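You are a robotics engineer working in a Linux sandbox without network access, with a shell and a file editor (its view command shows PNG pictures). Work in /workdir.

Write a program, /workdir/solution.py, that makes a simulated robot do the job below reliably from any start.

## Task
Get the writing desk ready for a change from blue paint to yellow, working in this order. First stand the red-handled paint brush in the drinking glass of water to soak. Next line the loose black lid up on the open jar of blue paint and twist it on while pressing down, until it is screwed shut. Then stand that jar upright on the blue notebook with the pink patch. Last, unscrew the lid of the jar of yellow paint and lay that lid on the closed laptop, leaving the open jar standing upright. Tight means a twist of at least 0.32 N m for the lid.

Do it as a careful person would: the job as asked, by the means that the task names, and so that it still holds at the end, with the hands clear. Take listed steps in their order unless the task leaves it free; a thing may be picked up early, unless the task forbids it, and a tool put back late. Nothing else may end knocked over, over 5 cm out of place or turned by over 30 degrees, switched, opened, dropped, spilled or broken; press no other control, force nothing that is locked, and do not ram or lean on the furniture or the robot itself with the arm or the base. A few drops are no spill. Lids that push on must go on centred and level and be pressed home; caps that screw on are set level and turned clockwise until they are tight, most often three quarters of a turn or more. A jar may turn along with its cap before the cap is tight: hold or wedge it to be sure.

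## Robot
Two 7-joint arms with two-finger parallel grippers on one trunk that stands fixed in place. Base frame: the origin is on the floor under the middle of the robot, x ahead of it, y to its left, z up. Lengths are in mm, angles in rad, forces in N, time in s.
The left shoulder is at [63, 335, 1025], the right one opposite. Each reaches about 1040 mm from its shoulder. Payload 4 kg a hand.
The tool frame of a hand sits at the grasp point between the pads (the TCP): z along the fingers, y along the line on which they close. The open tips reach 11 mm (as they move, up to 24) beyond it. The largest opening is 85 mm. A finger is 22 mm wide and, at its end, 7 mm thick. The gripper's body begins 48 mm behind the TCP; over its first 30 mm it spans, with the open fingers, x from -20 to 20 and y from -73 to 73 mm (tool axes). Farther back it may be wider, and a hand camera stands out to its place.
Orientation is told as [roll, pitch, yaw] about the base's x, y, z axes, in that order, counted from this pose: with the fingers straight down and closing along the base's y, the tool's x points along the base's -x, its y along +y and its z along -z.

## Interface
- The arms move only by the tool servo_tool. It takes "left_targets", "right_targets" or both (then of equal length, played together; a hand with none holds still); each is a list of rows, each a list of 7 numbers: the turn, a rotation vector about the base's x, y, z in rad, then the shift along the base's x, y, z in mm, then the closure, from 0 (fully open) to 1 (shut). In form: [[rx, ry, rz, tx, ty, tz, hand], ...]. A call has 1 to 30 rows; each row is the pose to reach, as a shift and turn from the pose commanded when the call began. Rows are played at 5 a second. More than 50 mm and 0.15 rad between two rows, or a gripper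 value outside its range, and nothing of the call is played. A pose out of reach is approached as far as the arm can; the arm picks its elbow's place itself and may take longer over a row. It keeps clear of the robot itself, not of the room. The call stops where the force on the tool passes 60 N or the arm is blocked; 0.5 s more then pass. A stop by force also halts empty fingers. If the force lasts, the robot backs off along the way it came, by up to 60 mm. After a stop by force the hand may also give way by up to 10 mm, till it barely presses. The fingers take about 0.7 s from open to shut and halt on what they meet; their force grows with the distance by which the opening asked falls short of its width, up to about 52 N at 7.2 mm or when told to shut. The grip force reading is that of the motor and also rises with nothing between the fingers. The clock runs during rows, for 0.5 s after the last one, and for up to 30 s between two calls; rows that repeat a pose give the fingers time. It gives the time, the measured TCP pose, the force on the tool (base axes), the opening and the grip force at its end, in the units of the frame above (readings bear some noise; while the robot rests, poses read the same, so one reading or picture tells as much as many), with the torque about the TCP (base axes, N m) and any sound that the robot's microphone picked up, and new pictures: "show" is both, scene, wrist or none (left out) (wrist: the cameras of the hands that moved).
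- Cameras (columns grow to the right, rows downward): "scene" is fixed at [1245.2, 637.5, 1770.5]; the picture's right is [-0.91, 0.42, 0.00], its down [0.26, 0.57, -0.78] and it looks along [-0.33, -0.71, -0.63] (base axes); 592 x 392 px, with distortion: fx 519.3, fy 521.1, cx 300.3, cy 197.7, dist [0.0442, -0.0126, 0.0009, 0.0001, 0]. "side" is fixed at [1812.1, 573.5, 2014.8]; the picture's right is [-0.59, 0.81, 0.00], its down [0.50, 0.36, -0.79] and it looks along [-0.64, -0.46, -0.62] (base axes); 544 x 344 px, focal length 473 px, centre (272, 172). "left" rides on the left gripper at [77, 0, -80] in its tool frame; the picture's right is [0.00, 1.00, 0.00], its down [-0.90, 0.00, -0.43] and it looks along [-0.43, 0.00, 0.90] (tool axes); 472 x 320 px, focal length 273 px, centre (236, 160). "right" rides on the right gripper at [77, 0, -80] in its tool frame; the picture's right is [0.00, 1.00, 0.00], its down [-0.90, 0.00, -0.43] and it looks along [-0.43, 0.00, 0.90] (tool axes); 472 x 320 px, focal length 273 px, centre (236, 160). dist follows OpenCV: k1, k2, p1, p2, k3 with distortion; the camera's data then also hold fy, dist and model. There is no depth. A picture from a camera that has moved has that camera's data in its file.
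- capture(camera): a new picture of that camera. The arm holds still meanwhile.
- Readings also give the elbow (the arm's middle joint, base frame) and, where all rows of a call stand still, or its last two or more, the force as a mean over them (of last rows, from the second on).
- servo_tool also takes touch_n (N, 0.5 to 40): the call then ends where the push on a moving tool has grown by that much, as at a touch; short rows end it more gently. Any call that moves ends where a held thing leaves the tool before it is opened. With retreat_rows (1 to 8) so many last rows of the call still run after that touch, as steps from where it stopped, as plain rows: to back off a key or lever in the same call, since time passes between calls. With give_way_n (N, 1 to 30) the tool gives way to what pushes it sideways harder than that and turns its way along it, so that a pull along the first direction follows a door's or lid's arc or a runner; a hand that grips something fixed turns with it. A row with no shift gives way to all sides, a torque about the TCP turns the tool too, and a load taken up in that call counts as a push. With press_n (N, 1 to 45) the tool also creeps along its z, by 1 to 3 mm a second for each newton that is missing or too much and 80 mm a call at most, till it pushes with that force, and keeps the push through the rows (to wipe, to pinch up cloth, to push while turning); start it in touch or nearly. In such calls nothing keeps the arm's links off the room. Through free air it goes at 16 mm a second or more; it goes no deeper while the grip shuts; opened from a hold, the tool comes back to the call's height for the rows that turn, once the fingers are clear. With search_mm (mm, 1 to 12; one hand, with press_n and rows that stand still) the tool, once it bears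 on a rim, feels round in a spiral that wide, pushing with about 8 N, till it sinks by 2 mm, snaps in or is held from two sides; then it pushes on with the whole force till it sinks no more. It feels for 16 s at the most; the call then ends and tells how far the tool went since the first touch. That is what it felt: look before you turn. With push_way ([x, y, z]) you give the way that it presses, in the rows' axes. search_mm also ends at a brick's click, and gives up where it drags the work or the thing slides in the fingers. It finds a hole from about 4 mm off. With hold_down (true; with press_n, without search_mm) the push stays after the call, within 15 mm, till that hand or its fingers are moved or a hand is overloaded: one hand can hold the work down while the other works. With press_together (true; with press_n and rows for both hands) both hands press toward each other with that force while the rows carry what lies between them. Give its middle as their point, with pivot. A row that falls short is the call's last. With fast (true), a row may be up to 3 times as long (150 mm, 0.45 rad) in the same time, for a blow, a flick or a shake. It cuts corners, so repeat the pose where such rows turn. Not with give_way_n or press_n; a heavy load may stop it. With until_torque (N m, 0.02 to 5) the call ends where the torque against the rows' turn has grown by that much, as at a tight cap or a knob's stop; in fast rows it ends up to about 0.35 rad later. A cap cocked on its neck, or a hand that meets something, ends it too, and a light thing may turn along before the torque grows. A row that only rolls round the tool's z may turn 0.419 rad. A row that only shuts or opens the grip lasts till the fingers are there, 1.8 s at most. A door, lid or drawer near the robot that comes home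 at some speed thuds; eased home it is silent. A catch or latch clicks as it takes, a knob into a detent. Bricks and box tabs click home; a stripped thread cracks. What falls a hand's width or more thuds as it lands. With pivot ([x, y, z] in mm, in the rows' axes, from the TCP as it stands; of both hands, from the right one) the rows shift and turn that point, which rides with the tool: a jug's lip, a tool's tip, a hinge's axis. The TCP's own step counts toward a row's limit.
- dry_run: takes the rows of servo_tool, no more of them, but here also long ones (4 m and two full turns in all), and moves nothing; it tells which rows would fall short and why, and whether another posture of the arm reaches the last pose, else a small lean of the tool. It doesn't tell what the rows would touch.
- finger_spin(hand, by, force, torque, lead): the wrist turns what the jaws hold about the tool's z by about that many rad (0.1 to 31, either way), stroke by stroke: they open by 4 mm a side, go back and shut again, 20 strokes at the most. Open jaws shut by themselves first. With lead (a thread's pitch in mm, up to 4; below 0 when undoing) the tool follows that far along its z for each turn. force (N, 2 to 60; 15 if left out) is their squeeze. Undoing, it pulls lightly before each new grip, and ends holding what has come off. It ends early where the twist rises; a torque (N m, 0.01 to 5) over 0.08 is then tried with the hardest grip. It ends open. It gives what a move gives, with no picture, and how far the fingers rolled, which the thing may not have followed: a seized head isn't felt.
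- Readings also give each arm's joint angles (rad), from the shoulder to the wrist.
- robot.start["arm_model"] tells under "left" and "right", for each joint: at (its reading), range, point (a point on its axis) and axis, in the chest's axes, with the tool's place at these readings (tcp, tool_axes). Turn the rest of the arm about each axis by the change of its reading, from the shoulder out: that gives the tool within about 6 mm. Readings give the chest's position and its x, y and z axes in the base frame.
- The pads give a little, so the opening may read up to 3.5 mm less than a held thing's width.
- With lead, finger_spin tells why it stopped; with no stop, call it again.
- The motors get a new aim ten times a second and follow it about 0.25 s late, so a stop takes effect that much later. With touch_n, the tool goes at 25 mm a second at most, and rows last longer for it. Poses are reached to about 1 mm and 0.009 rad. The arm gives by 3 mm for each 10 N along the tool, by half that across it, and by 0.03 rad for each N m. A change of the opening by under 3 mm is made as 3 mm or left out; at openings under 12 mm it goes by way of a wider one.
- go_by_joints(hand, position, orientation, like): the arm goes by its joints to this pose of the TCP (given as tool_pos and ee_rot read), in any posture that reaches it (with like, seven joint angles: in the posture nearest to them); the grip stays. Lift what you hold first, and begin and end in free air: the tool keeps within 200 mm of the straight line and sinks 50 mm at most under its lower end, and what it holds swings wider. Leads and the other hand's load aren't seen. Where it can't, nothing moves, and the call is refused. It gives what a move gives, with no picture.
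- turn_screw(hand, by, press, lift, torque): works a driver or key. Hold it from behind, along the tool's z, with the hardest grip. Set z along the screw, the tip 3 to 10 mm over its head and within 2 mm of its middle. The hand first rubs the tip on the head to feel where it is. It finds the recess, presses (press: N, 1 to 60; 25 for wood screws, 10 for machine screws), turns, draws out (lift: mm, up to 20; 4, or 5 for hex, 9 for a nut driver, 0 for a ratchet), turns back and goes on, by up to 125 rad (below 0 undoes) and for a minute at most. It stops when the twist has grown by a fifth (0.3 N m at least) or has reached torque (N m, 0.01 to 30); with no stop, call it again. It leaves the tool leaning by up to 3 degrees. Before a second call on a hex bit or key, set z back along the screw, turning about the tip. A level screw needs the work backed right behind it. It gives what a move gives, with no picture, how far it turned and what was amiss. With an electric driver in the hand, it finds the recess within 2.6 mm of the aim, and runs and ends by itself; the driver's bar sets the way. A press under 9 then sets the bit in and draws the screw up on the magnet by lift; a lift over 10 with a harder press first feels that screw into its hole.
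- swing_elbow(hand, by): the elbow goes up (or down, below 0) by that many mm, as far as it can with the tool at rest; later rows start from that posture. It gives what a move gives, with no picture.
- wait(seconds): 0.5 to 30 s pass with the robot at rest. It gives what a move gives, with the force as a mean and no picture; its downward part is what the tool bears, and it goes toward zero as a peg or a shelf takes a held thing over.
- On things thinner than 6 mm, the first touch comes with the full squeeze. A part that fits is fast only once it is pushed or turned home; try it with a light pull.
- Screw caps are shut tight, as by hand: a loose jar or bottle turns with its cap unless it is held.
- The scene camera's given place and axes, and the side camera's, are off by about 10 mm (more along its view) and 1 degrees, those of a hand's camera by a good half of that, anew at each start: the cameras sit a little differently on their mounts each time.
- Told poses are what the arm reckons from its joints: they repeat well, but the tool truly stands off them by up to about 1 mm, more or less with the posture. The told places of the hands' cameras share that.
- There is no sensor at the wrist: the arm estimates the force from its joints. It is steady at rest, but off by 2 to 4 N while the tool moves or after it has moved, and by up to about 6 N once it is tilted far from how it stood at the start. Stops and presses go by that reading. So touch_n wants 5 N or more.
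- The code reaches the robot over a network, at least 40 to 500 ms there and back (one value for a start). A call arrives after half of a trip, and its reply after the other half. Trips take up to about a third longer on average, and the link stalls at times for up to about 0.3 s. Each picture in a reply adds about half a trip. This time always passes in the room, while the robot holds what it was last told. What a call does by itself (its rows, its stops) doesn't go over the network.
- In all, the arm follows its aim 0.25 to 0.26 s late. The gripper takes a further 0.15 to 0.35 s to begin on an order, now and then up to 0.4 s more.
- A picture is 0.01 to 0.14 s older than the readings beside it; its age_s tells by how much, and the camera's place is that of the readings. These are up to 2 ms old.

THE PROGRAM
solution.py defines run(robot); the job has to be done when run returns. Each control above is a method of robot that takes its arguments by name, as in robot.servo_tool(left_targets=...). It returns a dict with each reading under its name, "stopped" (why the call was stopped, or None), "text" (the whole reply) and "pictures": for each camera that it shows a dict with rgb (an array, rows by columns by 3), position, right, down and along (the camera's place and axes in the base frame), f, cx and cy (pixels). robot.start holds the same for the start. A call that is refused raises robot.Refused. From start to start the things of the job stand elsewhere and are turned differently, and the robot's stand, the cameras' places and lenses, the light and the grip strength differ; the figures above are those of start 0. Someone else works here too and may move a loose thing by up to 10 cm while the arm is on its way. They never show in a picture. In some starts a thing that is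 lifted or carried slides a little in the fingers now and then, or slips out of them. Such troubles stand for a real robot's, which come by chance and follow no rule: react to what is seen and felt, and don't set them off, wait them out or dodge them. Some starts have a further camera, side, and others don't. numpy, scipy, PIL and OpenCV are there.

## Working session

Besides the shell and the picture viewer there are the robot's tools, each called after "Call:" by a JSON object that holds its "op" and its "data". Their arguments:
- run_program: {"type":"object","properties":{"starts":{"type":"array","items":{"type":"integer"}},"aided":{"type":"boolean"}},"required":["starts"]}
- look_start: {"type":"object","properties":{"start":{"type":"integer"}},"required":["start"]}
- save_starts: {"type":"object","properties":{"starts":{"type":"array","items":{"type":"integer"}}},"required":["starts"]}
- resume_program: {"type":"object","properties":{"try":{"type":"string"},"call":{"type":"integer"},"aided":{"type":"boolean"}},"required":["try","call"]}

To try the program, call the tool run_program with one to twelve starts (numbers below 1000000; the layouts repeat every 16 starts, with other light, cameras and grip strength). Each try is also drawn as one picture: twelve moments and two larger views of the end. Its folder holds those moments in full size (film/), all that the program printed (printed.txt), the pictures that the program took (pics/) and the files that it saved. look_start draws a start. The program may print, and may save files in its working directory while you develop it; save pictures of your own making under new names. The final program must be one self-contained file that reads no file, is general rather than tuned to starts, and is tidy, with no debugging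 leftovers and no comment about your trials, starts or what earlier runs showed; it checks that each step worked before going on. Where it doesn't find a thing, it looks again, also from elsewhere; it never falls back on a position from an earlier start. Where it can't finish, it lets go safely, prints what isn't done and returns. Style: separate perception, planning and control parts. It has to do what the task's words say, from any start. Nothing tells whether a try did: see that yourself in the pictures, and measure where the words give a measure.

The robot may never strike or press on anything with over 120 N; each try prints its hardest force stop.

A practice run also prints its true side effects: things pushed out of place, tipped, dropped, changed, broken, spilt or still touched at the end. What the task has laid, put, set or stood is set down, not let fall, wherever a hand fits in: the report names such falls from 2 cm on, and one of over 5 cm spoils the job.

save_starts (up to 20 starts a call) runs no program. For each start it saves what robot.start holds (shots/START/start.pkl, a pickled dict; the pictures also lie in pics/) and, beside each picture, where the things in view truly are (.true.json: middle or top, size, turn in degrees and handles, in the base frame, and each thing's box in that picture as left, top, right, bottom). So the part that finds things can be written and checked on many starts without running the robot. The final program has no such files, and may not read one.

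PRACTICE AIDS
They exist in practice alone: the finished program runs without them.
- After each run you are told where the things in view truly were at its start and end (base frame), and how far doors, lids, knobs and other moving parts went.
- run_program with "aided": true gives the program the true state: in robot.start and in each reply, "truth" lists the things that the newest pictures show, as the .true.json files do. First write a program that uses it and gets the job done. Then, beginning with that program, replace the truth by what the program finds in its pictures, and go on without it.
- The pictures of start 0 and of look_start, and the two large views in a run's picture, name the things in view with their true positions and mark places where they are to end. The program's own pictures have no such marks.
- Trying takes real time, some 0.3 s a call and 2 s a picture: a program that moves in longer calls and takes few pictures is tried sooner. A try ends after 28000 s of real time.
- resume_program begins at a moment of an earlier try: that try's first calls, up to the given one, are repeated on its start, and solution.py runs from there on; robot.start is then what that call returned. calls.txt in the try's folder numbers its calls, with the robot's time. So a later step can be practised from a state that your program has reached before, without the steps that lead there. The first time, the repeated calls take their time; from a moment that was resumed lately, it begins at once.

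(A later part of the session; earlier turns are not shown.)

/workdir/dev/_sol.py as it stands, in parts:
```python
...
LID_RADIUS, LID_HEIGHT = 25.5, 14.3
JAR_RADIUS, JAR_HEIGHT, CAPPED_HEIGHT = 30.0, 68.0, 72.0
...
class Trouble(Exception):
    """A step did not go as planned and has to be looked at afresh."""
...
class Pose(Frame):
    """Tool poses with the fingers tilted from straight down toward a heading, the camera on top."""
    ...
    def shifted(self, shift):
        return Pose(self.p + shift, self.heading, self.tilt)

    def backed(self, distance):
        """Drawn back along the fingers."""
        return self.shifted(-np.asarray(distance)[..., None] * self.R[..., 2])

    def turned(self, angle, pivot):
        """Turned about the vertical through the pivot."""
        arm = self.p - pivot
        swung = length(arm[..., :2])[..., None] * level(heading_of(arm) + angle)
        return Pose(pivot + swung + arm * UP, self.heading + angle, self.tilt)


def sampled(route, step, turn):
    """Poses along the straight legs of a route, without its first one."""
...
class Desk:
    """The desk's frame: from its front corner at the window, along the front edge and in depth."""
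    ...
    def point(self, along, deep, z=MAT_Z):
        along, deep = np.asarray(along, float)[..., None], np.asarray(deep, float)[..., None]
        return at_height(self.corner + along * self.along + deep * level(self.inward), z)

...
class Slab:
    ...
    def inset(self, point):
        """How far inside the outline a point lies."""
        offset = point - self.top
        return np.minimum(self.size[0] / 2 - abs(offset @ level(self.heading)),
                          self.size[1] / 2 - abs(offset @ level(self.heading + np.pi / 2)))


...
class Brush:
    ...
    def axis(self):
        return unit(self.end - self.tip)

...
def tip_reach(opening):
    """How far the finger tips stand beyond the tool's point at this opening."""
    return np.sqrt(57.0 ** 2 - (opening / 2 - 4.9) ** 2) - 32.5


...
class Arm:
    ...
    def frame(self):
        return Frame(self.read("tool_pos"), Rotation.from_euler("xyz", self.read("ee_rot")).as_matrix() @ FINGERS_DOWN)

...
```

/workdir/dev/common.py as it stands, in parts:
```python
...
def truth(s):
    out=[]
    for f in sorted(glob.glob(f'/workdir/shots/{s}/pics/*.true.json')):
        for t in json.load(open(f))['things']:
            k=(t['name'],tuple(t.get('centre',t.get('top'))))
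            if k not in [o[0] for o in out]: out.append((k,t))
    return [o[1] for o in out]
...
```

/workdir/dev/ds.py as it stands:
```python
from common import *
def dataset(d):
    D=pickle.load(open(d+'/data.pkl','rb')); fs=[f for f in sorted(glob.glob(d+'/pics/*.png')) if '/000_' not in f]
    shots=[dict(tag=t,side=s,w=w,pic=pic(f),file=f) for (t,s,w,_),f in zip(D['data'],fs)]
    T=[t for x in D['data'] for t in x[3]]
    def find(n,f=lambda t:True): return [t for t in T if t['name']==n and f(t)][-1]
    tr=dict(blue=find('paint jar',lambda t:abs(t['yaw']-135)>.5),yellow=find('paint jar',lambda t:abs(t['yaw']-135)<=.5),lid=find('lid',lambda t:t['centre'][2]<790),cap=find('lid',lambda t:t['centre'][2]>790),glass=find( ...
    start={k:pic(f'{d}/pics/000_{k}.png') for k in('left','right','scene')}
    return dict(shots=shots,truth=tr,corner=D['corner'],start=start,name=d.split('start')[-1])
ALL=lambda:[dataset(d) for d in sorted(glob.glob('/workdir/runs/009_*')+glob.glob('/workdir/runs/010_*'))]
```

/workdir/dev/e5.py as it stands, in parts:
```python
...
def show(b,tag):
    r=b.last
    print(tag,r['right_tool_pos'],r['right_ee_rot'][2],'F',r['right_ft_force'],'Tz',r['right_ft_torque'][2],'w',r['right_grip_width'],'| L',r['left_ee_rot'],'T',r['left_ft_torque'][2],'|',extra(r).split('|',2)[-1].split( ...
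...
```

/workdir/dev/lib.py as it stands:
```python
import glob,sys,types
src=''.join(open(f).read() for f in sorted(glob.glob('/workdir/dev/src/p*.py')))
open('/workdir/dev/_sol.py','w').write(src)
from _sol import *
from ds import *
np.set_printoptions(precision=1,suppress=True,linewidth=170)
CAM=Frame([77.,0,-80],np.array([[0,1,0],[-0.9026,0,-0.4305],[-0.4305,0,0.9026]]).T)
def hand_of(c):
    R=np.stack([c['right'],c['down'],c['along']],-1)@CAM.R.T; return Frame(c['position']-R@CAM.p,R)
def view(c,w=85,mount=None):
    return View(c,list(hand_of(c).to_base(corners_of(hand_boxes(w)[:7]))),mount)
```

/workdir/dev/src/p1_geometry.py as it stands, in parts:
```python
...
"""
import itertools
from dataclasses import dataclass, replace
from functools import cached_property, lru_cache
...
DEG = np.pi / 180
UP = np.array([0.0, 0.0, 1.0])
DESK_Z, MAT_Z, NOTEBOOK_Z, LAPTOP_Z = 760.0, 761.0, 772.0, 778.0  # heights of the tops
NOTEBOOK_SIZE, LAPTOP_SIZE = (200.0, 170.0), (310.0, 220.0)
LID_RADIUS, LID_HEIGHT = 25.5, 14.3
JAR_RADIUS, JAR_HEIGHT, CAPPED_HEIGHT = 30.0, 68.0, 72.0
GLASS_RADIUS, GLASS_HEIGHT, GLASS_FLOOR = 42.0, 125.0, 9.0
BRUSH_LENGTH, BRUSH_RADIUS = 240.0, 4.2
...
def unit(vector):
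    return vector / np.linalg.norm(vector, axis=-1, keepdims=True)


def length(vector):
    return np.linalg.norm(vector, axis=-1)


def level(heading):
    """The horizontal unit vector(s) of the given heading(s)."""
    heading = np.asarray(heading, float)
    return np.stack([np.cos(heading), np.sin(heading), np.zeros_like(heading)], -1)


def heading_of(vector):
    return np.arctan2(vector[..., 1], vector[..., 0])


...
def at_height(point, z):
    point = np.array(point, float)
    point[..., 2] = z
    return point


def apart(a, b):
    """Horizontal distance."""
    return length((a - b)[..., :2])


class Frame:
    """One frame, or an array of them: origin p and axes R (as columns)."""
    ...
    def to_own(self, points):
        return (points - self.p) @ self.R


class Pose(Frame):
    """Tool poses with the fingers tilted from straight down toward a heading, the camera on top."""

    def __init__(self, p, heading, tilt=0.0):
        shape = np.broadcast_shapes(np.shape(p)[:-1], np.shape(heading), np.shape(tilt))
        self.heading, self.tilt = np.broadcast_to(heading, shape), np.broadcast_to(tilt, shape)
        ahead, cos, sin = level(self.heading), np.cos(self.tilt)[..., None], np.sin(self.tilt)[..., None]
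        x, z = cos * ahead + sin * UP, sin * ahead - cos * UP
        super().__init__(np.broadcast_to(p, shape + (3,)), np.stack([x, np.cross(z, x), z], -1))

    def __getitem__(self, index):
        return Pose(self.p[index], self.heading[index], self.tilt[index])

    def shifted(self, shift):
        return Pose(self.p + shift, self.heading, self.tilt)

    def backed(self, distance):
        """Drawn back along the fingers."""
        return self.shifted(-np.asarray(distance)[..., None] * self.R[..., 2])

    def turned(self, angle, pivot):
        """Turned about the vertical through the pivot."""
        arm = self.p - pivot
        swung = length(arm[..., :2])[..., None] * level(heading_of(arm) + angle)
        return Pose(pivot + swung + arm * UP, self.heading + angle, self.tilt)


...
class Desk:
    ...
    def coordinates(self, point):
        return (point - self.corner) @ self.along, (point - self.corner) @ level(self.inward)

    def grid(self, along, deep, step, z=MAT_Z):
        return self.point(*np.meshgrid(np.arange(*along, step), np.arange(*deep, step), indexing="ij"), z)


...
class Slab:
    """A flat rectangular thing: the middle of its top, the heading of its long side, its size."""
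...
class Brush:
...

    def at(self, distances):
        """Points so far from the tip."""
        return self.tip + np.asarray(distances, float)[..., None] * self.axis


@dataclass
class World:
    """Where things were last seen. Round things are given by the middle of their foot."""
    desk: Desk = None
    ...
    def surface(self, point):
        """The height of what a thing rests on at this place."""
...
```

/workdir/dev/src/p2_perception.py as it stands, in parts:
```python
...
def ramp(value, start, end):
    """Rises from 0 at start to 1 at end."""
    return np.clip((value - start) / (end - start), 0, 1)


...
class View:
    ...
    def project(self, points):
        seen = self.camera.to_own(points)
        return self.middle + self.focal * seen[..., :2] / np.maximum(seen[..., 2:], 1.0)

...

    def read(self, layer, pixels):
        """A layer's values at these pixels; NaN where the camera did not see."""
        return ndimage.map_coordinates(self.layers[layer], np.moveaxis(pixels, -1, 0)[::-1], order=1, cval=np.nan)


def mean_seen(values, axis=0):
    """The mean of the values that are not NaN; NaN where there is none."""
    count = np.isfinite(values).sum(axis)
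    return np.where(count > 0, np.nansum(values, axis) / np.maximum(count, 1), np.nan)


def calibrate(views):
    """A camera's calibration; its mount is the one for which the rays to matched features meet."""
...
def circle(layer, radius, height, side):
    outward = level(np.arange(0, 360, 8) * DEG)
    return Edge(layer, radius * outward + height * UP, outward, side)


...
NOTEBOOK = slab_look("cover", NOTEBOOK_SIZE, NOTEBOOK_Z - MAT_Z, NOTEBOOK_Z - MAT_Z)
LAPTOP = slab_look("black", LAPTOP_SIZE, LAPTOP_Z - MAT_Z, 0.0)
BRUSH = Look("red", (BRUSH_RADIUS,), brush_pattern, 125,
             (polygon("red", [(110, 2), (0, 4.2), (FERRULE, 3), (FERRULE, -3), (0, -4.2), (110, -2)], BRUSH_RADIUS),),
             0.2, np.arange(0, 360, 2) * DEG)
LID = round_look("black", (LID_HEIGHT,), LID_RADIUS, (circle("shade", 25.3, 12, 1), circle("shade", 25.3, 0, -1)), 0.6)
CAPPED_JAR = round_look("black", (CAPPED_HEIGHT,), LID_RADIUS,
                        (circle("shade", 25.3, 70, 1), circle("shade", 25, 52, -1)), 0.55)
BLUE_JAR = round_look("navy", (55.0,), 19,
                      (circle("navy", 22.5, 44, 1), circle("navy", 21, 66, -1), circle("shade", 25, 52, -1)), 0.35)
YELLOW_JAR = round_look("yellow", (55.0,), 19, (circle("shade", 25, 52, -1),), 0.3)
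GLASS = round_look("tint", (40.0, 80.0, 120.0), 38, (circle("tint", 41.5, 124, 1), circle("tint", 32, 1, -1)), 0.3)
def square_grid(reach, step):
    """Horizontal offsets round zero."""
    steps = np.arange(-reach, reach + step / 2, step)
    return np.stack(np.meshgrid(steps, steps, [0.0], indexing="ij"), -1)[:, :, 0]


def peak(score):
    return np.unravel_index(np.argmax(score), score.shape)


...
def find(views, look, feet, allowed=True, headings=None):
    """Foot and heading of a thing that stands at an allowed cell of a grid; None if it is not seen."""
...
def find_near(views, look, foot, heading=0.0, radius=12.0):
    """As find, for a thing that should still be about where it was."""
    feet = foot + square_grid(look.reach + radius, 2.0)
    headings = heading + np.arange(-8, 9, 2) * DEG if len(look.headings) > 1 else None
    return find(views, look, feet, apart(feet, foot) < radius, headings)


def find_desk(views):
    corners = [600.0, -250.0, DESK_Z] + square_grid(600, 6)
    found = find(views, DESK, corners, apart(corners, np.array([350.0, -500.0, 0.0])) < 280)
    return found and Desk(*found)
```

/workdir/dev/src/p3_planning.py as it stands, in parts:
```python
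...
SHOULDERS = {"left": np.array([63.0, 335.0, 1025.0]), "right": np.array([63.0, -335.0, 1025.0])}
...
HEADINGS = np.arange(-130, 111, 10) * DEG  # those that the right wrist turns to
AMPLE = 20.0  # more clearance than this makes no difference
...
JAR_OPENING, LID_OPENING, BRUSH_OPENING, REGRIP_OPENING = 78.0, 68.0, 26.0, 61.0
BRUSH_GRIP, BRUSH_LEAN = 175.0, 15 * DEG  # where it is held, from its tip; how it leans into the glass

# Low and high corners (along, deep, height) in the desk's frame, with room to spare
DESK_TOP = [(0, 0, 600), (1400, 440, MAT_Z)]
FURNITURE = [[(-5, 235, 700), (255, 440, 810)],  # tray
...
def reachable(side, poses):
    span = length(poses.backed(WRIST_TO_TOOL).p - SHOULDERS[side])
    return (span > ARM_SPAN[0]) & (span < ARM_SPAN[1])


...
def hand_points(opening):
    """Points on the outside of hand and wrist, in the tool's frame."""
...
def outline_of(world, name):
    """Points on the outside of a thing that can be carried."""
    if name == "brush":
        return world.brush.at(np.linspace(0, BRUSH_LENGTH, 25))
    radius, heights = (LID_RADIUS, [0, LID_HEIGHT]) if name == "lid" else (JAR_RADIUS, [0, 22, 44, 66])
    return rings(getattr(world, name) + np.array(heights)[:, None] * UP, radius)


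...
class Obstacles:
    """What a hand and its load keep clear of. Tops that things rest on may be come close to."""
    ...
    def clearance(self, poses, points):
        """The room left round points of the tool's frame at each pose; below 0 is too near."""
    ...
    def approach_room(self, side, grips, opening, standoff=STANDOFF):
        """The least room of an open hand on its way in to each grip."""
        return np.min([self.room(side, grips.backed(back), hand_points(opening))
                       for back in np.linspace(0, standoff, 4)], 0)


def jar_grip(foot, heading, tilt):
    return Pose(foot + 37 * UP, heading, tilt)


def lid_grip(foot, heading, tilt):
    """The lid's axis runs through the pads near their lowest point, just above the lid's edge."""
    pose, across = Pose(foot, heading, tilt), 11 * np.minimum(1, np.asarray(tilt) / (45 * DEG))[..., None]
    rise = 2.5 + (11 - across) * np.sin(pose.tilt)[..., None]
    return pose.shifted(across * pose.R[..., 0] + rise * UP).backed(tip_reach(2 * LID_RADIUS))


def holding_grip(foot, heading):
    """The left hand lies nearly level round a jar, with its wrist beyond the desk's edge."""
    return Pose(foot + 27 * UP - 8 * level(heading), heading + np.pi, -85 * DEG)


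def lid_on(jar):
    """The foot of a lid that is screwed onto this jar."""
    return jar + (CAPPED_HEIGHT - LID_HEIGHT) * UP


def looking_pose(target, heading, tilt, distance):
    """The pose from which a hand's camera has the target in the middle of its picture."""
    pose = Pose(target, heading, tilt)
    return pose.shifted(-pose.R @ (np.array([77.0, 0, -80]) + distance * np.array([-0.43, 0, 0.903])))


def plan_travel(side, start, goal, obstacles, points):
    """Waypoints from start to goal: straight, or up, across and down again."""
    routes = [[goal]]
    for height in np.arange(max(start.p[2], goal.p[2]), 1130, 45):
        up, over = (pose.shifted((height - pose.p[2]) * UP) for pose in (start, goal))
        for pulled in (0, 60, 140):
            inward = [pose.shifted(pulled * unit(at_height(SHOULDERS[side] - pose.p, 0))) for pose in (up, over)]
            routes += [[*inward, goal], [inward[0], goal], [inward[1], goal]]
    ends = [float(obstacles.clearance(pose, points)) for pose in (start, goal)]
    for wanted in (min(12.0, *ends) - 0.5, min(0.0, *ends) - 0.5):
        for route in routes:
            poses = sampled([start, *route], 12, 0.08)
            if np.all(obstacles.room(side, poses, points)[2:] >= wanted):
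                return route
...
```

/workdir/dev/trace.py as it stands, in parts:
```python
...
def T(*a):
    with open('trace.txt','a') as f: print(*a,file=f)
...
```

```bash
cd /workdir/dev; python3 - <<'E'
p='src/p1_geometry.py'; s=open(p).read()
s=s.replace('import itertools\n','import copy\nimport itertools\n')
s=s.replace('LID_RADIUS, LID_HEIGHT = 25.5, 14.3','LID_RADIUS, LID_HEIGHT, THREAD_PITCH = 25.5, 14.3, 4.0')
s=s.replace('''"""Tool poses with the fingers tilted from straight down toward a heading, the camera on top."""''','''"""Tool poses: the camera's side faces a heading, and the fingers tilt from straight down toward it."""''')
s=s.replace('''    def at(self, distances):
        """Points so far from the tip."""
        return self.tip + np.asarray(distances, float)[..., None] * self.axis
''','''    def at(self, distances):
        """Points so far from the tip."""
        return self.tip + np.asarray(distances, float)[..., None] * self.axis

    def mapped(self, change):
        """The same brush in other coordinates."""
        return Brush(*change(np.array([self.tip, self.end])))
''')
open(p,'w').write(s)

p='src/p2_perception.py'; s=open(p).read()
s=s.replace('''    def read(self, layer, pixels):''','''    def seen_in(self, frame):
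        """The same view, of points that are given in this frame."""
        view = copy.copy(self)
        view.hidden, view.camera = self.hidden, Frame(frame.to_own(self.camera.p), frame.R.T @ self.camera.R)
        return view

    def read(self, layer, pixels):''')
s=s.replace('''circle("shade", 25.3, 0, -1)), 0.6)''','''circle("shade", 25.3, 0, -1)), 0.7)''')
s=s.replace('''circle("shade", 25, 52, -1)), 0.55)''','''circle("shade", 25, 52, -1)), 0.72)''')
s=s.rstrip('\n')+'''


def look_of(world, name):
    if name in world.capped:
        return CAPPED_JAR
    return {"blue_jar": BLUE_JAR, "yellow_jar": YELLOW_JAR, "lid": LID, "glass": GLASS}[name]


def find_again(views, world, name, radius):
    """The foot of a round thing that is within so many mm of its known place, or None."""
    found = find_near(views, look_of(world, name), getattr(world, name), radius=radius)
    return found and found[0]


def brush_at(foot, heading):
    middle, half = foot + BRUSH_RADIUS * UP, BRUSH_LENGTH / 2 * level(heading)
    return Brush(middle - half, middle + half)


def find_brush_again(views, brush):
    """A brush that lies about where it did, or None."""
    found = find_near(views, BRUSH, brush.at(BRUSH_LENGTH / 2) - BRUSH_RADIUS * UP, heading_of(brush.axis))
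    return found and brush_at(*found)


def find_held_brush(view, hand, held):
    """How the brush lies between the fingers of the other hand, in that tool's frame; or None."""
    facing = np.sign(hand.to_own(view.camera.p)[1])
    plane = Frame(np.zeros(3), np.array([[1, 0, 0], [0, 0, facing], [0, -facing, 0]]))
    flat, view = held.mapped(plane.to_own), view.seen_in(hand).seen_in(plane)
    middle = at_height(flat.at(BRUSH_LENGTH / 2), -BRUSH_RADIUS)
    feet = middle + square_grid(BRUSH.reach + 70, 2.0)
    found = find([view], BRUSH, feet, apart(feet, middle) < 70, heading_of(flat.axis) + np.arange(-60, 61, 2) * DEG)
    return found and brush_at(*found).mapped(plane.to_base)


def find_standing_brush(views, glass):
    """The brush that stands on the floor of the glass and leans on its rim, or None."""
    floor = square_grid(24, 4).reshape(-1, 1, 3)
    tips = glass + GLASS_FLOOR * UP + floor[length(floor[:, 0]) <= 24]
    axes = unit(glass + GLASS_HEIGHT * UP + (GLASS_RADIUS - 7) * level(np.arange(0, 360, 4) * DEG) - tips)
    handles = tips[..., None, :] + np.arange(90, 225, 9)[:, None] * axes[..., None, :]
    redness = np.nan_to_num(mean_seen(np.array([view.read("red", view.project(handles)) for view in views]))).mean(-1)
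    tip, rim = peak(redness)
    return Brush(tips[tip, 0], tips[tip, 0] + BRUSH_LENGTH * axes[tip, rim]) if redness.max() > 0.25 else None


def find_lying_brush(views, world):
    for height in (NOTEBOOK_Z, MAT_Z):
        feet = world.desk.grid((-120, 900), (-150, 440), 2, height)
        found = find(views, BRUSH, feet, open_desk(world.desk, feet) & (abs(world.surface(feet) - height) < 8))
        if found:
            return brush_at(*found)
    return None


def open_desk(desk, feet):
    """Which places are on the part of the desk that the job is about, and not in its tray."""
    along, deep = desk.coordinates(feet)
    return (along > 10) & (along < 900) & (deep > 0) & (deep < 400) & ((along > 255) | (deep < 235))


def find_jars(views, feet, allowed, before):
    """Feet by name, and which are capped. Capped jars look alike and are told by their last places."""
    jars, closed = {}, []
    for name, look in (("blue_jar", BLUE_JAR), ("yellow_jar", YELLOW_JAR)):
        found = find(views, look, feet, allowed)
        if found:
            jars[name], allowed = found[0], allowed & (apart(feet, found[0]) > 50)
    unseen = [name for name in ("blue_jar", "yellow_jar") if name not in jars]
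    for _ in unseen:
        found = find(views, CAPPED_JAR, feet, allowed)
        if not found:
            return jars, frozenset()
        closed, allowed = closed + [found[0]], allowed & (apart(feet, found[0]) > 50)
    if len(closed) == 2:
        if before.blue_jar is None:
            return jars, frozenset()
        closed = min(closed, closed[::-1], key=lambda pair: np.sqrt(apart(pair[0], before.blue_jar))
                     + np.sqrt(apart(pair[1], before.yellow_jar)))
    return {**jars, **dict(zip(unseen, closed))}, frozenset(unseen)


def find_things(views, before):
    """The world as the views show it, with None for what they do not show."""
    world = World(before.desk)
    for name, look, size, height in (("notebook", NOTEBOOK, NOTEBOOK_SIZE, NOTEBOOK_Z),
                                     ("laptop", LAPTOP, LAPTOP_SIZE, LAPTOP_Z)):
        found = find(views, look, world.desk.grid((-100, 1100), (-100, 460), 4))
        setattr(world, name, found and Slab(at_height(found[0], height), found[1], size))
    feet = world.desk.grid((-40, 960), (-40, 460), 3)
    feet[..., 2] = world.surface(feet)
    allowed = open_desk(world.desk, feet)
    jars, capped = find_jars(views, feet, allowed, before)
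    for jar in jars.values():
        allowed &= apart(feet, jar) > 50
    glass, lid = (find(views, look, feet, allowed) for look in (GLASS, LID))
    world = replace(world, **jars, capped=capped, glass=glass and glass[0], lid=lid and lid[0])
    world.brush = (glass and find_standing_brush(views, world.glass)) or find_lying_brush(views, world)
    return world
'''
open(p,'w').write(s)
E
cat > t7.py <<'E'
from lib import *
import time
for D in ALL():
    R=[s for s in D['shots'] if s['side']=='right']; T=D['truth']; C=lambda k:np.array(T[k]['centre'])
    raw=[view(D['start']['right'])]+[view(s['pic'],s['w']) for s in R[:6]]
    m=calibrate(raw); V=[view(s['pic'],s['w'],m) for s in R]; t=time.time()
    W=find_things(V[1:6],World(find_desk(V[:6])))
    print(D['name'],set(W.capped),*[(getattr(W,n)-C(k))[:2] for n,k in(('lid','lid'),('glass','glass'),('blue_jar','blue'),('yellow_jar','yellow'))],W.brush.at(120)-C('brush'),round(time.time()-t,1))
E
python3 t7.py
```

```text
9 {'yellow_jar'} [ 0.7 -0.1] [0.2 0. ] [ 0.1 -0. ] [ 0.8 -1.9] [1.1 0.4 0.2] 7.2
112 {'yellow_jar'} [ 2.3 -0.7] [ 2.5 -0.7] [ 2.6 -0.9] [ 3.2 -1.2] [ 2.8 -1.1  0.2] 7.0
131 {'yellow_jar'} [ 1.2 -0.8] [ 1.3 -1.9] [ 1.6 -0.7] [ 1.9 -1.5] [ 1.3 -0.2  0.2] 7.2
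150 {'yellow_jar'} [ 0.1 -0.9] [-0.1  0.3] [ 0.3 -1.7] [ 1.  -1.6] [ 0.1 -0.4  0.2] 7.1
167 {'yellow_jar'} [ 2.  -0.4] [ 1.3 -0.7] [ 1.7 -0.5] [ 1.8 -1.1] [2.  0.4 0.2] 7.2
186 {'yellow_jar'} [-0.1 -0.6] [-0.7  0.2] [ 0.5 -0.5] [ 0.  -1.6] [-0.5  0.2  0.2] 7.1
204 set() [-0.5  0.1] [-0.5  0.6] [ 1.  -0.4] [434.9 106.5] [-0.8  0.7  0.2] 7.5
221 {'yellow_jar'} [-0.2 -0.3] [-1.6 -0.6] [ 0.4 -0.6] [ 0.3 -1.7] [-0.1  0.3  0.2] 7.3
239 {'yellow_jar'} [-2.  -1.6] [-0.7 -1.9] [-0.9 -0.6] [-1.6 -1.6] [-2.6 -0.5  0.2] 7.8
```

```bash
cd /workdir/dev; python3 - <<'E'
p='src/p2_perception.py'; s=open(p).read()
s=s.replace('''    jars, closed = {}, []
    for name, look in (("blue_jar", BLUE_JAR), ("yellow_jar", YELLOW_JAR)):
        found = find(views, look, feet, allowed)
''','''    jars, closed = {}, []
    opened = before.yellow_jar is not None and apart(feet, before.yellow_jar) < 130
    for name, look, likely in (("blue_jar", BLUE_JAR, True), ("yellow_jar", YELLOW_JAR, opened)):
        found = find(views, look, feet, allowed & likely)
''')
open(p,'w').write(s)

p='src/p3_planning.py'; s=open(p).read()
a=s.index('def jar_grip(')
s=s[:a]+'''def jar_grip(foot, heading, tilt):
    return Pose(foot + 37 * UP, heading, tilt)


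def lid_grip(foot, heading, tilt):
    """The lid's axis runs through the pads near their lowest point, just above the lid's edge."""
    pose, across = Pose(foot, heading, tilt), 11 * np.minimum(1, np.asarray(tilt) / (45 * DEG))[..., None]
    rise = 2.5 + (11 - across) * np.sin(pose.tilt)[..., None]
    return pose.shifted(across * pose.R[..., 0] + rise * UP).backed(tip_reach(2 * LID_RADIUS))


def brush_grip(brush):
    """Fingers straight down on a brush that lies, the camera toward the end of its handle."""
    return Pose(brush.at(BRUSH_GRIP), heading_of(brush.axis)).backed(tip_reach(2 * BRUSH_RADIUS) - BRUSH_RADIUS + 1)


def holding_grip(foot, heading):
    """The left hand lies nearly level round a jar, with its camera hanging beyond the desk's edge."""
    return Pose(foot + 27 * UP - 8 * level(heading), heading + np.pi, -85 * DEG)


@dataclass(frozen=True)
class Handle:
    """How the right hand takes a round thing."""
    grip: callable
    opening: float
    width: float
    tilts: tuple


JAR_HANDLE = Handle(jar_grip, JAR_OPENING, 2 * JAR_RADIUS, np.array([0, 20, 35, 50, 62]) * DEG)
LID_HANDLE = Handle(lid_grip, LID_OPENING, 2 * LID_RADIUS, np.array([0, 15, 25, 35, 45, 58]) * DEG)


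def handle_of(name):
    return LID_HANDLE if name == "lid" else JAR_HANDLE


def lid_on(jar):
    """The foot of a lid that is screwed onto this jar."""
    return jar + (CAPPED_HEIGHT - LID_HEIGHT) * UP


def looking_pose(target, heading, tilt, distance):
    """The pose from which a hand's camera has the target in the middle of its picture."""
    pose = Pose(target, heading, tilt)
    return pose.shifted(-pose.R @ (np.array([77.0, 0, -80]) + distance * np.array([-0.43, 0, 0.903])))


def parking_pose(desk):
    """The left hand waits in front of the desk, and its camera overlooks it."""
    return Pose(desk.point(500, -170, 1030), desk.inward + 165 * DEG, -55 * DEG)


def plan_travel(side, start, goal, obstacles, points):
    """Waypoints from start to goal: straight, or up, across and down again."""
    routes = [[goal]]
    for height in np.arange(max(start.p[2], goal.p[2]), 1170, 45):
        up, over = (pose.shifted((height - pose.p[2]) * UP) for pose in (start, goal))
        for pulled in (0, 60, 140):
            inward = [pose.shifted(pulled * unit(at_height(SHOULDERS[side] - pose.p, 0))) for pose in (up, over)]
            routes += [[*inward, goal], [inward[0], goal], [inward[1], goal]]
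    ends = [float(obstacles.clearance(pose, points)) for pose in (start, goal)]
    for wanted in (min(12.0, *ends) - 0.5, min(0.0, *ends) - 0.5):
        for route in routes:
            poses = sampled([start, *route], 12, 0.08)
            if np.all(obstacles.room(side, poses, points)[2:] >= wanted):
                return route
    raise Trouble(f"there is no free way for the {side} hand")


def free_grips(world, name, tilts, obstacles):
    """The best free grip on a round thing for each tilt that has one: roomy and easy on the wrist."""
    handle, grips = handle_of(name), []
    for tilt in tilts:
        poses = handle.grip(getattr(world, name), HEADINGS, tilt)
        room = obstacles.approach_room("right", poses, handle.opening)
        if room.max() >= 0:
            grips.append(poses[np.argmax(np.where(room >= 0, room - 0.04 * abs(HEADINGS / DEG + 10), -np.inf))])
    return grips


@dataclass
class Carry:
    """The grip on a round thing, the waypoints of the hand, and where the thing's foot ends."""
    grip: Pose
    route: list
    foot: np.ndarray


def plan_carry(world, name, cost_of, obstacles, grip=None):
    """A low way for a round thing to a good place, so that it would not fall far if it slipped.

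    cost_of(feet) rates the places, inf where one will not do. The grip is chosen unless the thing
    is held already. Gives a Carry, or None.
    """
    foot = getattr(world, name)
    cells = [steps_through(here, *span, CELL) for here, span in zip(world.desk.coordinates(foot), ((35, 900), (34, 400)))]
    feet = world.desk.point(*np.meshgrid(*cells, indexing="ij"))
    feet[..., 2] = world.surface(feet)
    costs = cost_of(feet)
    if np.isfinite(costs).any():
        grips = [grip] if grip else free_grips(world, name, handle_of(name).tilts, obstacles)
        heights = np.unique(np.maximum(MAT_Z + CARRY_LIFTS, foot[2] + 8))
        for height, grip in itertools.product(heights, grips):
            carry = search_lattice(world, name, grip, obstacles, feet, costs, height)
            if carry:
                return carry
    return None


def steps_through(here, low, high, step):
    """Evenly spaced values from about low to about high, one of which is the given one."""
    return here + step * np.arange(min(0, int((low - here) / step)), max(0, int((high - here) / step)) + 1)


def search_lattice(world, name, grip, obstacles, feet, costs, height):
    """The cheapest carry at this height over a lattice of headings and places, or None."""
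    foot, handle = getattr(world, name), handle_of(name)
    points = np.r_[hand_points(handle.width), grip.to_own(outline_of(world, name))]
    turns = steps_through(0.0, *(HEADINGS[[0, -1]] - grip.heading), 15 * DEG)
    landed = grip.turned(turns[:, None, None], foot).shifted(feet - foot)
    goals = np.isfinite(costs) & reachable("right", landed)
    goals[goals] = obstacles.clearance(landed[goals].shifted(3 * UP), points) >= 0 if goals.any() else False
    goals[goals] = obstacles.approach_room("right", landed[goals], handle.opening) >= 2 if goals.any() else False
    if not goals.any():
        return None
    poses = landed.shifted((height - feet[..., 2:]) * UP)
    room = np.array([obstacles.room("right", poses[turn], points) for turn in range(len(turns))])
    origin = (np.argmin(abs(turns)), *peak(-apart(feet, foot)))
    room[origin] = max(room[origin], 0)
    distances, previous = shortest_ways(room, origin, (2 * CELL, CELL, CELL))
    totals = np.where(goals, distances + costs, np.inf)
    if not np.isfinite(totals.min()):
        return None
    nodes = [np.argmin(totals)]
    while previous[nodes[0]] >= 0:
        nodes.insert(0, previous[nodes[0]])
    route, end = poses[np.unravel_index(nodes, room.shape)], feet[peak(-totals)[1:]]
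    lowered = route.shifted(min(0.0, end[2] + CARRY_LIFTS[0] - height) * UP)
    descent = max(np.flatnonzero(obstacles.room("right", lowered, points) < 4), default=-1) + 1
    return Carry(grip, [*route[:descent + 1], *lowered[descent:]], end)


def shortest_ways(room, origin, spacing):
    """Distances from the origin through the free nodes of a lattice; narrow places count more."""
    index, toll = np.arange(room.size).reshape(room.shape), 1 + 4 * ramp(room.ravel(), AMPLE, 0)
    starts, ends, weights = [], [], []
    for move in ((1, 0, 0), (0, 1, 0), (0, 0, 1), (0, 1, 1), (0, 1, -1)):
        a, b = (index[tuple(slice(max(0, -way * d), size - max(0, way * d)) for d, size in zip(move, room.shape))].ravel()
                for way in (1, -1))
        free = (room.flat[a] >= 0) & (room.flat[b] >= 0)
        starts.append(a[free])
        ends.append(b[free])
        weights.append(length(np.multiply(move, spacing)) * (toll[a] + toll[b])[free] / 2)
    graph = sparse.csr_matrix((np.concatenate(weights), (np.concatenate(starts), np.concatenate(ends))), (room.size,) * 2)
    distances, previous = dijkstra(graph, False, index[tuple(origin)], return_predecessors=True)
    return distances.reshape(room.shape), previous


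def slab_costs(slab, feet):
    """Rates places on a slab: well inside its outline, and the nearer to its middle the better."""
    return np.where(slab.inset(feet) >= 42, 12 * np.maximum(0, 80 - slab.inset(feet)), np.inf)


@dataclass
class Station:
    """How a jar is worked on where it stands: the left hand's grip, the right hand's tilt and sweep."""
    hold: Pose
    tilt: float
    sweep: tuple  # the lowest and the highest heading

    @property
    def span(self):
        return self.sweep[1] - self.sweep[0]


def plan_station(world, name, tilts):
    """The station with the first of the tilts that leaves a useful sweep; None if there is none."""
    jar = getattr(world, name)
    holds = holding_grip(jar, world.desk.inward + np.array([0, -12, 12, -24, 24]) * DEG)
    room = Obstacles(world, [name]).approach_room("left", holds, JAR_OPENING)
    if room.max() < 0:
        return None
    hold = holds[np.argmax(np.minimum(room, 6))]
    holder = hold, 2 * JAR_RADIUS
    if name not in world.capped and not free_grips(world, "lid", [0.0], Obstacles(world, ["lid"], holder)):
        return None
    obstacles, headings = Obstacles(world, [name], holder), np.arange(HEADINGS[0], HEADINGS[-1], 5 * DEG)
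    for tilt in tilts:
        runs, count = ndimage.label(obstacles.approach_room("right", lid_grip(lid_on(jar), headings, tilt), LID_OPENING) >= 1)
        if count:
            run = headings[runs == 1 + np.argmax(np.bincount(runs)[1:])]
            run = np.sort(run[np.argsort(abs(run + 10 * DEG))[:25]])
            if run[-1] - run[0] > 38 * DEG:
                return Station(hold, tilt, (run[0], run[-1]))
    return None


def station_costs(world, name, tilts, feet):
    """Rates places near the front edge by the sweep that the right hand would have there."""
    along, deep = world.desk.coordinates(feet)
    costs = np.full(along.shape, np.inf)
    for cell in zip(*np.nonzero((deep > 58) & (deep < 88) & (along > 250) & (along < 650))):
        station = plan_station(replace(world, **{name: feet[cell]}), name, tilts)
        if station:
            costs[cell] = 2 * (120 - station.span / DEG)
    return costs


def tilt_for_laptop(world):
    """The least tilt of a grip on the lid with which the right hand reaches onto the laptop."""
    feet = world.desk.grid((300, 900), (34, 400), 8, LAPTOP_Z)
    feet = feet[world.laptop.inset(feet) > 52]
    headings = heading_of(feet - SHOULDERS["right"])
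    return min((tilt for tilt in LID_HANDLE.tilts if reachable("right", lid_grip(feet, headings, tilt)).any()),
               default=LID_HANDLE.tilts[-1])


def regrip_costs(world, feet):
    """Rates places on the mat where the lid can be taken anew, with a grip that reaches the laptop."""
    grips = lid_grip(feet, heading_of(feet - SHOULDERS["right"]), tilt_for_laptop(world))
    room = Obstacles(world, ["lid"]).approach_room("right", grips, LID_OPENING)
    along, deep = world.desk.coordinates(feet)
    free = (room >= 8) & (along > 270) & (deep > 70) & (world.laptop.inset(feet) < -55)
    return np.where(free, -0.5 * world.laptop.inset(feet), np.inf)


def soaking_pose(glass, heading, held):
    """The hand's pose with the tip of the brush (given in the tool's frame) just over the glass's floor."""
    tip = glass + (GLASS_FLOOR + 3) * UP - 5 * level(heading)
    pose = Pose(tip, heading, np.pi / 2 - BRUSH_LEAN - np.arctan2(-held.axis[2], held.axis[0]))
    return pose.shifted(-pose.R @ held.tip)


def plan_lean(world, held):
    """The heading toward which the brush is to lean in the glass: away from the work to come."""
    headings = np.arange(-70, 61, 5) * DEG
    poses, obstacles = soaking_pose(world.glass, headings, held), Obstacles(world, ["brush", "glass"])
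    points = np.r_[hand_points(BRUSH_OPENING), held.at(np.linspace(0, BRUSH_LENGTH, 25))]
    room = np.min([obstacles.room("right", poses.shifted(rise * UP), points) for rise in (0, BRUSH_HOVER / 2, BRUSH_HOVER)]
                  + [obstacles.approach_room("right", poses, BRUSH_OPENING)], 0)
    ends = world.glass + 90 * level(headings)
    away = sum(np.minimum(apart(ends, jar), 200) for jar in (world.blue_jar, world.yellow_jar))
    merit = np.where(room >= 0, 5 * room + away + 0.5 * np.minimum(world.desk.coordinates(ends)[1], 280), -np.inf)
    if not np.isfinite(merit.max()):
        raise Trouble("there is no room for the hand at the glass")
    return headings[np.argmax(merit - 0.2 * abs(headings / DEG + 10))]
'''
s=s.replace('''BRUSH_GRIP, BRUSH_LEAN = 175.0, 15 * DEG  # where it is held, from its tip; how it leans into the glass
''','''BRUSH_GRIP, BRUSH_LEAN = 175.0, 15 * DEG  # where it is held, from its tip; how it leans into the glass
BRUSH_HOVER = 140.0  # from so high up it is let down into the glass
CELL, CARRY_LIFTS = 15.0, np.array([16.0, 30.0, 90.0, 150.0])  # the lattice on which things are carried
''')
open(p,'w').write(s)
E
cat > lay.py <<'E'
from lib import *
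def world_of(s):
    T=truth(s); f=lambda n,g=lambda t:True:[t for t in T if t['name']==n and g(t)]
    C=lambda t,z=761.:at_height(t.get('centre',t.get('top')),z)
    nb=f('notebook')[0]; desk=Desk(np.zeros(3),-45*DEG); desk.corner=at_height(C(nb)-120*desk.along-135*level(desk.inward),760)
    lap=f('laptop')[0]; W=World(desk,Slab(C(nb,772),nb['yaw']*DEG,NOTEBOOK_SIZE),Slab(C(lap,778),lap['yaw']*DEG,LAPTOP_SIZE))
    W.glass=C((f('drinking glass')+f('water glass')+[dict(centre=[825,-371,0])])[0]); W.lid=desk.point(280,81); W.yellow_jar=desk.point(510,90)
    W.blue_jar=C([t for t in f('paint jar') if apart(C(t),W.yellow_jar)>10][0]); W.brush=Brush(desk.point(75,-42,776.2),desk.point(75,198,776.2)); W.capped=frozenset(['yellow_jar'])
    return W
def plan_all(W,tag=''):
    import time
    t=time.time(); ab=lambda p:tuple(int(round(float(x))) for x in W.desk.coordinates(p))
    sc=lambda c,n:c and f'[{n} h{c.grip.heading/DEG:.0f} t{c.grip.tilt/DEG:.0f} z{c.route[0].p[2]-c.grip.p[2]:.0f} n{len(c.route)} ->{ab(c.foot)} h{c.route[-1].heading/DEG:.0f}]'
    ss=lambda st:st and f'(hold{st.hold.heading/DEG-135:.0f} t{st.tilt/DEG:.0f} {st.sweep[0]/DEG:.0f}..{st.sweep[1]/DEG:.0f})'
    park=(parking_pose(W.desk),78); O=lambda *n:Obstacles(W,n,park)
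    o=f'{tag} g{ab(W.glass)} b{ab(W.blue_jar)}'
    def station(name,tilts):
        nonlocal o
        for k in range(2):
            st=plan_station(W,name,tilts)
            if st: return st
            c=plan_carry(W,name,lambda f:station_costs(W,name,tilts,f),O(name))
            if c: o+=sc(c,'fetch'); setattr(W,name,c.foot); return plan_station(W,name,tilts)
            if W.lid is None: return None
            c=plan_carry(W,'lid',lambda f:slab_costs(W.notebook,f),O('lid')); o+=sc(c,'clear'); W.lid=c.foot
    try:
        h=plan_lean(W,W.brush.mapped(brush_grip(W.brush).to_own)); tip=W.glass+9*UP-20*level(h); W.brush=Brush(tip,tip+240*unit(W.glass+125*UP+35*level(h)-tip))
        o+=f' lean {h/DEG:.0f} '
        st=station('blue_jar',[0.]); o+=ss(st); W.lid=None; W.capped|={'blue_jar'}
        c=plan_carry(W,'blue_jar',lambda f:slab_costs(W.notebook,f),O('blue_jar')); o+=sc(c,'shelve'); W.blue_jar=c.foot
        need=tilt_for_laptop(W); tilts=sorted(LID_HANDLE.tilts[:4],key=lambda t:(t<need,t)); st=station('yellow_jar',tilts); o+=f' need{need/DEG:.0f}'+ss(st)
        W.lid=lid_on(W.yellow_jar)+20*UP; g=lid_grip(W.lid,st.sweep[1],st.tilt)
        c=plan_carry(W,'lid',lambda f:slab_costs(W.laptop,f),O('lid'),g)
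        if not c:
            c=plan_carry(W,'lid',lambda f:regrip_costs(W,f),O('lid'),g); o+=sc(c,'regrip'); W.lid=c.foot
            c=plan_carry(W,'lid',lambda f:slab_costs(W.laptop,f),O('lid'))
        o+=sc(c,'lay')+f' in{W.laptop.inset(c.foot):.0f}'
    except (TypeError,Trouble,AttributeError) as e: o+=f' FAIL {e}'
    print(o,round(time.time()-t),flush=True)
if __name__=='__main__':
    import sys
    for s in map(int,sys.argv[1:]): plan_all(world_of(s),s)
E
(timeout 560 python3 lay.py 0 1 2 3 4 5 6 7 > /tmp/l1 2>&1 &) ; sleep 2; timeout 560 python3 lay.py 8 9 10 11 12 13 14 15 > /tmp/l2 2>&1; sleep 10; cat /tmp/l1 /tmp/l2
```

```text
0 g(386, 153) b(346, 297) lean -15 [fetch h0 t50 z30 n19 ->(346, 72) h15](hold-24 t0 -60..20)[shelve h-20 t20 z16 n17 ->(121, 117) h-20] need45(hold0 t15 -50..70)[regrip h70 t15 z8 n23 ->(285, 90) h-20][lay h-10 t45 z90 n31 ->(585, 300) h-10] in55 60
1 g(450, 202) b(424, 299) lean -10 [clear h-10 t0 z16 n13 ->(115, 126) h-10][clear h40 t0 z8 n2 ->(115, 126) h40] FAIL can only concatenate str (not "NoneType") to str 9
2 g(320, 257) b(424, 112) lean -70 [fetch h30 t0 z16 n4 ->(424, 82) h30](hold12 t0 -70..50)[shelve h10 t0 z16 n22 ->(124, 112) h10] need35(hold0 t35 -65..5)[lay h5 t35 z8 n12 ->(660, 150) h5] in46 12
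3 g(441, 265) b(421, 73) lean -10 (hold24 t0 -70..50)[shelve h0 t0 z16 n23 ->(121, 118) h15] need45(hold0 t15 -65..55)[regrip h55 t15 z8 n5 ->(450, 75) h55][lay h30 t45 z90 n26 ->(735, 165) h15] in64 35
4 g(331, 207) b(405, 304) lean -70 [clear h20 t0 z16 n13 ->(115, 126) h20][clear h40 t0 z8 n2 ->(115, 126) h40] FAIL can only concatenate str (not "NoneType") to str 10
8 g(338, 201) b(430, 150) lean -70 [fetch h-70 t20 z16 n7 ->(370, 75) h-70](hold-24 t0 -70..50)[shelve h-10 t0 z16 n21 ->(115, 120) h20] need35(hold0 t35 -65..5)[lay h5 t35 z8 n11 ->(645, 165) h5] in79 14
9 g(387, 122) b(393, 285) lean -70 [clear h70 t0 z16 n13 ->(115, 126) h70][clear h40 t0 z8 n2 ->(115, 126) h40] FAIL can only concatenate str (not "NoneType") to str 9
10 g(501, 281) b(384, 153) lean -5 [fetch h-10 t0 z16 n7 ->(384, 78) h-10](hold-12 t0 -70..50)[shelve h-10 t0 z16 n19 ->(129, 108) h-10] need58(hold0 t15 -50..70)[regrip h70 t15 z8 n7 ->(435, 90) h70][lay h20 t58 z90 n25 ->(750, 180) h20] in49 22
11 g(385, 141) b(357, 277) lean -70 [clear h60 t0 z16 n13 ->(115, 126) h60][fetch h10 t62 z30 n18 ->(297, 67) h25](hold0 t0 -50..60)[shelve h-40 t0 z16 n14 ->(117, 112) h-40] need35(hold0 t35 -65..-0)[lay h-0 t35 z8 n15 ->(690, 105) h15] in72 28
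12 g(336, 278) b(411, 86) lean -70 (hold0 t0 -70..50)[shelve h0 t0 z16 n22 ->(126, 116) h15] need45(hold0 t15 -50..70)[regrip h70 t15 z8 n7 ->(435, 90) h70][lay h20 t45 z30 n26 ->(690, 195) h5] in64 24
13 g(336, 281) b(503, 165) lean -70 [clear h-10 t0 z16 n13 ->(115, 126) h-10][clear h40 t0 z8 n2 ->(115, 126) h40] FAIL can only concatenate str (not "NoneType") to str 9
14 g(361, 250) b(504, 255) lean -70 [fetch h10 t20 z16 n21 ->(369, 75) h-50](hold-24 t0 -70..50)[shelve h-10 t0 z16 n21 ->(114, 120) h20] need35(hold0 t35 -65..5)[lay h5 t35 z8 n14 ->(690, 150) h5] in46 16
15 g(343, 271) b(378, 126) lean -35 [fetch h-10 t0 z16 n5 ->(378, 81) h-10](hold0 t0 -70..50)[shelve h-10 t0 z16 n21 ->(123, 126) h20] need35(hold0 t35 -50..5)[lay h5 t35 z8 n14 ->(510, 270) h5] in51 9
```

```bash
cd /workdir/dev; pkill -f lay.py; cat /tmp/l1 | tail -3 | cut -c1-200; cat > t8.py <<'E'
from lay import *
np.set_printoptions(precision=0,linewidth=220)
print('   ',HEADINGS/DEG)
for s in (1,4,9,13,0,11):
    W=world_of(s); W.brush=None; W.lid=None
    print(s,W.desk.coordinates(W.glass),W.desk.coordinates(W.blue_jar),'az',heading_of(W.blue_jar-SHOULDERS['right'])/DEG,apart(W.blue_jar,SHOULDERS['right']))
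    for t in (0,10,20,35,50,62,72):
        r=Obstacles(W,['blue_jar']).approach_room('right',jar_grip(W.blue_jar,HEADINGS,t*DEG),78)
        print(f'{t:3d}',' '.join('   .' if not np.isfinite(x) else f'{x:4.0f}' for x in r))
E
python3 t8.py
```

```text
3 g(441, 265) b(421, 73) lean -10 (hold24 t0 -70..50)[shelve h0 t0 z16 n23 ->(121, 118) h15] need45(hold0 t15 -65..55)[regrip h55 t15 z8 n5 ->(450, 75) h55][lay h30 t45 z90 n26 ->(735, 165) h15] in64 
4 g(331, 207) b(405, 304) lean -70 [clear h20 t0 z16 n13 ->(115, 126) h20][clear h40 t0 z8 n2 ->(115, 126) h40] FAIL can only concatenate str (not "NoneType") to str 10
5 g(331, 269) b(334, 160) lean -45 [fetch h0 t0 z16 n7 ->(364, 85) h0](hold-12 t0 -70..50)[shelve h-10 t0 z16 n19 ->(124, 115) h5] need15(hold0 t15 -70..50)[lay h50 t15 z8 n16 ->(525, 255) h5] in79 17
    [-130. -120. -110. -100.  -90.  -80.  -70.  -60.  -50.  -40.  -30.  -20.  -10.    0.   10.   20.   30.   40.   50.   60.   70.   80.   90.  100.  110.]
1 (np.float64(450.2188668141177), np.float64(202.17514421272202)) (np.float64(424.05591591021545), np.float64(299.04877323527904)) az -7.534327160111301 816.045341877521
  0    .    .    .    .    .    .    .    .    .    .    .    .    .    .    .    .    .    .    .    .    .    .    .    .    .
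 10    .    .    .    .    .    .    .    .    .    .    .    .    .    .    .    .    .    .    .    .    .    .    .    .    .
 20    .    .    .    .    .    .    .    .    .    .    .  -18  -28  -33    .    .    .    .    .    .    .    .    .    .    .
 35    .    .    .    .    .    .    .    .  -48  -33  -29  -34  -43  -38  -31  -35  -70  -78    .    .    .    .    .    .    .
 50    .    .    .    .    .    .    .  -48  -49  -44  -45  -39  -45  -38  -31  -26  -31  -56    .    .    .    .    .    .    .
 62    .    .    .    .    .    .    .  -48  -47  -49  -47  -39  -48  -38  -31  -26  -20  -62  -69    .    .    .    .    .    .
 72    .    .    .    .    .    .    .  -40  -42  -48  -48  -39  -47  -38  -31  -26  -20  -62  -69    .    .    .    .    .    .
4 (np.float64(330.71782079359116), np.float64(207.12489168102783)) (np.float64(404.9640328181787), np.float64(303.99852070358486)) az -6.0912452250814955 838.7353575473016
  0    .    .    .    .    .    .    .    .    .    .    .    .    .    .    .    .    .    .    .    .    .    .    .    .    .
 10    .    .    .    .    .    .    .    .    .    .    .    .    .    .    .    .    .    .    .    .    .    .    .    .    .
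 20    .    .    .    .    .    .    .    .    .    .    .    .    .    .    .    .    .    .    .    .    .    .    .    .    .
 35    .    .    .    .    .    .    .    .    .  -19  -21  -40  -40  -41  -31  -43  -75    .    .    .    .    .    .    .    .
 50    .    .    .    .    .    .    .    .  -42  -37  -34  -42  -45  -47  -34  -37  -41  -69    .    .    .    .    .    .    .
 62    .    .    .    .    .    .    .    .  -43  -40  -44  -46  -45  -48  -48  -46  -49  -69    .    .    .    .    .    .    .
 72    .    .    .    .    .    .    .    .  -43  -40  -44  -46  -44  -44  -48  -46  -48  -67    .    .    .    .    .    .    .
9 (np.float64(386.5792565073284), np.float64(121.56497115745559)) (np.float64(392.9432175380074), np.float64(284.90663761154804)) az -5.9061411137705 816.3332652783421
  0    .    .    .    .    .    .    .    .    .    .    .    .    .    .    .    .    .    .    .    .    .    .    .    .    .
 10    .    .    .    .    .    .    .    .    .    .    .    .    .    .    .    .    .    .    .    .    .    .    .    .    .
 20    .    .    .    .    .    .    .    .    .    .    .    .   20    4    .    .    .    .    .    .    .    .    .    .    .
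 35    .    .    .    .    .    .    .    .  -17  -17  -16   -2    3    0   -6  -29  -60  -93    .    .    .    .    .    .    .
 50    .    .    .    .    .    .    .  -20  -42  -42  -32  -17  -22  -14    5   15  -18  -52  -67    .    .    .    .    .    .
 62    .    .    .    .    .    .    .  -37  -47  -42  -38  -37  -36  -14    5   -7  -10  -52  -70    .    .    .    .    .    .
 72    .    .    .    .    .    .    .  -46  -47  -46  -44  -39  -36  -14    2   -9  -27  -50  -70    .    .    .    .    .    .
13 (np.float64(335.667568261897), np.float64(281.3711037056153)) (np.float64(503.2518754031088), np.float64(164.698484809835)) az 5.604868482897914 808.8671089863897
  0    .    .    .    .    .    .    .    .    .    .    .    .    .    .    .    .    .    .    .    .    .    .    .    .    .
 10    .    .    .    .    .    .    .    .    .    .    .    .    .    .    .    .    .    .    .    .    .    .    .    .    .
 20    .    .    .    .    .    .    .    .    .    .    .    .   -3  -12  -19  -20    .    .    .    .    .    .    .    .    .
 35    .    .    .    .    .    .    .    .    .  -10   -8  -12  -12  -16  -22  -27  -18  -17  -17    .    .    .    .    .    .
 50    .    .    .    .    .    .    .    .  -17  -16  -16  -18  -23  -24  -24  -27  -22  -13  -18  -36    .    .    .    .    .
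 62    .    .    .    .    .    .    .    .  -24  -24  -25  -25  -28  -30  -24  -27  -23  -12  -22  -22    .    .    .    .    .
 72    .    .    .    .    .    .    .    .  -25  -32  -29  -28  -33  -30  -23  -30  -21  -14  -23  -43    .    .    .    .    .
0 (np.float64(385.8721497261419), np.float64(153.38477631085024)) (np.float64(345.5670631985087), np.float64(296.9274528917194)) az -12.084350069677075 769.041611357929
  0    .    .    .    .    .    .    .    .    .    .    .    .    .    .    .    .    .    .    .    .    .    .    .    .    .
 10    .    .    .    .    .    .    .    .    .    .    .    .    .    .    .    .    .    .    .    .    .    .    .    .    .
 20    .    .    .    .    .    .    .    2   -0    4    9    6  -11  -28  -46  -61  -83  -95    .    .    .    .    .    .    .
 35    .    .    .    .    .    .  -26  -25  -25  -14   -4   -9   -8    4  -16  -41  -68  -93 -106    .    .    .    .    .    .
 50    .    .    .    .    .  -22  -44  -48  -40  -22  -28  -27  -10    1   -8  -13  -29  -62  -70    .    .    .    .    .    .
 62    .    .    .    .    .    .  -46  -48  -42  -44  -47  -28  -10   -5  -16  -26  -26  -67  -70    .    .    .    .    .    .
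 72    .    .    .    .    .    .  -45  -48  -48  -49  -49  -28  -13  -13  -16  -31  -41  -64  -70    .    .    .    .    .    .
11 (np.float64(385.16504294495536), np.float64(141.36396103067892)) (np.float64(356.88077169749346), np.float64(277.128463018496)) az -10.55472039638896 758.8392451632955
  0    .    .    .    .    .    .    .    .    .    .    .    .    .    .    .    .    .    .    .    .    .    .    .    .    .
 10    .    .    .    .    .    .    .    .    .    .   14   18   14    8   -2    .    .    .    .    .    .    .    .    .    .
 20    .    .    .    .    .    .   -9   -8   -9   -8    2   10    1  -11  -27  -47  -63  -75    .    .    .    .    .    .    .
 35    .    .    .    .    .    .  -27  -27  -29  -26   -7  -14  -17   -9    1  -21  -53  -89 -103    .    .    .    .    .    .
 50    .    .    .    .    .  -28  -36  -42  -48  -28  -29  -34  -24   -9    2   -2  -18  -48  -70    .    .    .    .    .    .
 62    .    .    .    .    .    .  -46  -42  -48  -42  -40  -42  -24   -9    1  -15  -20  -47  -70    .    .    .    .    .    .
 72    .    .    .    .    .    .  -48  -48  -48  -43  -40  -42  -24  -10  -10  -15  -31  -48  -70    .    .    .    .    .    .
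```

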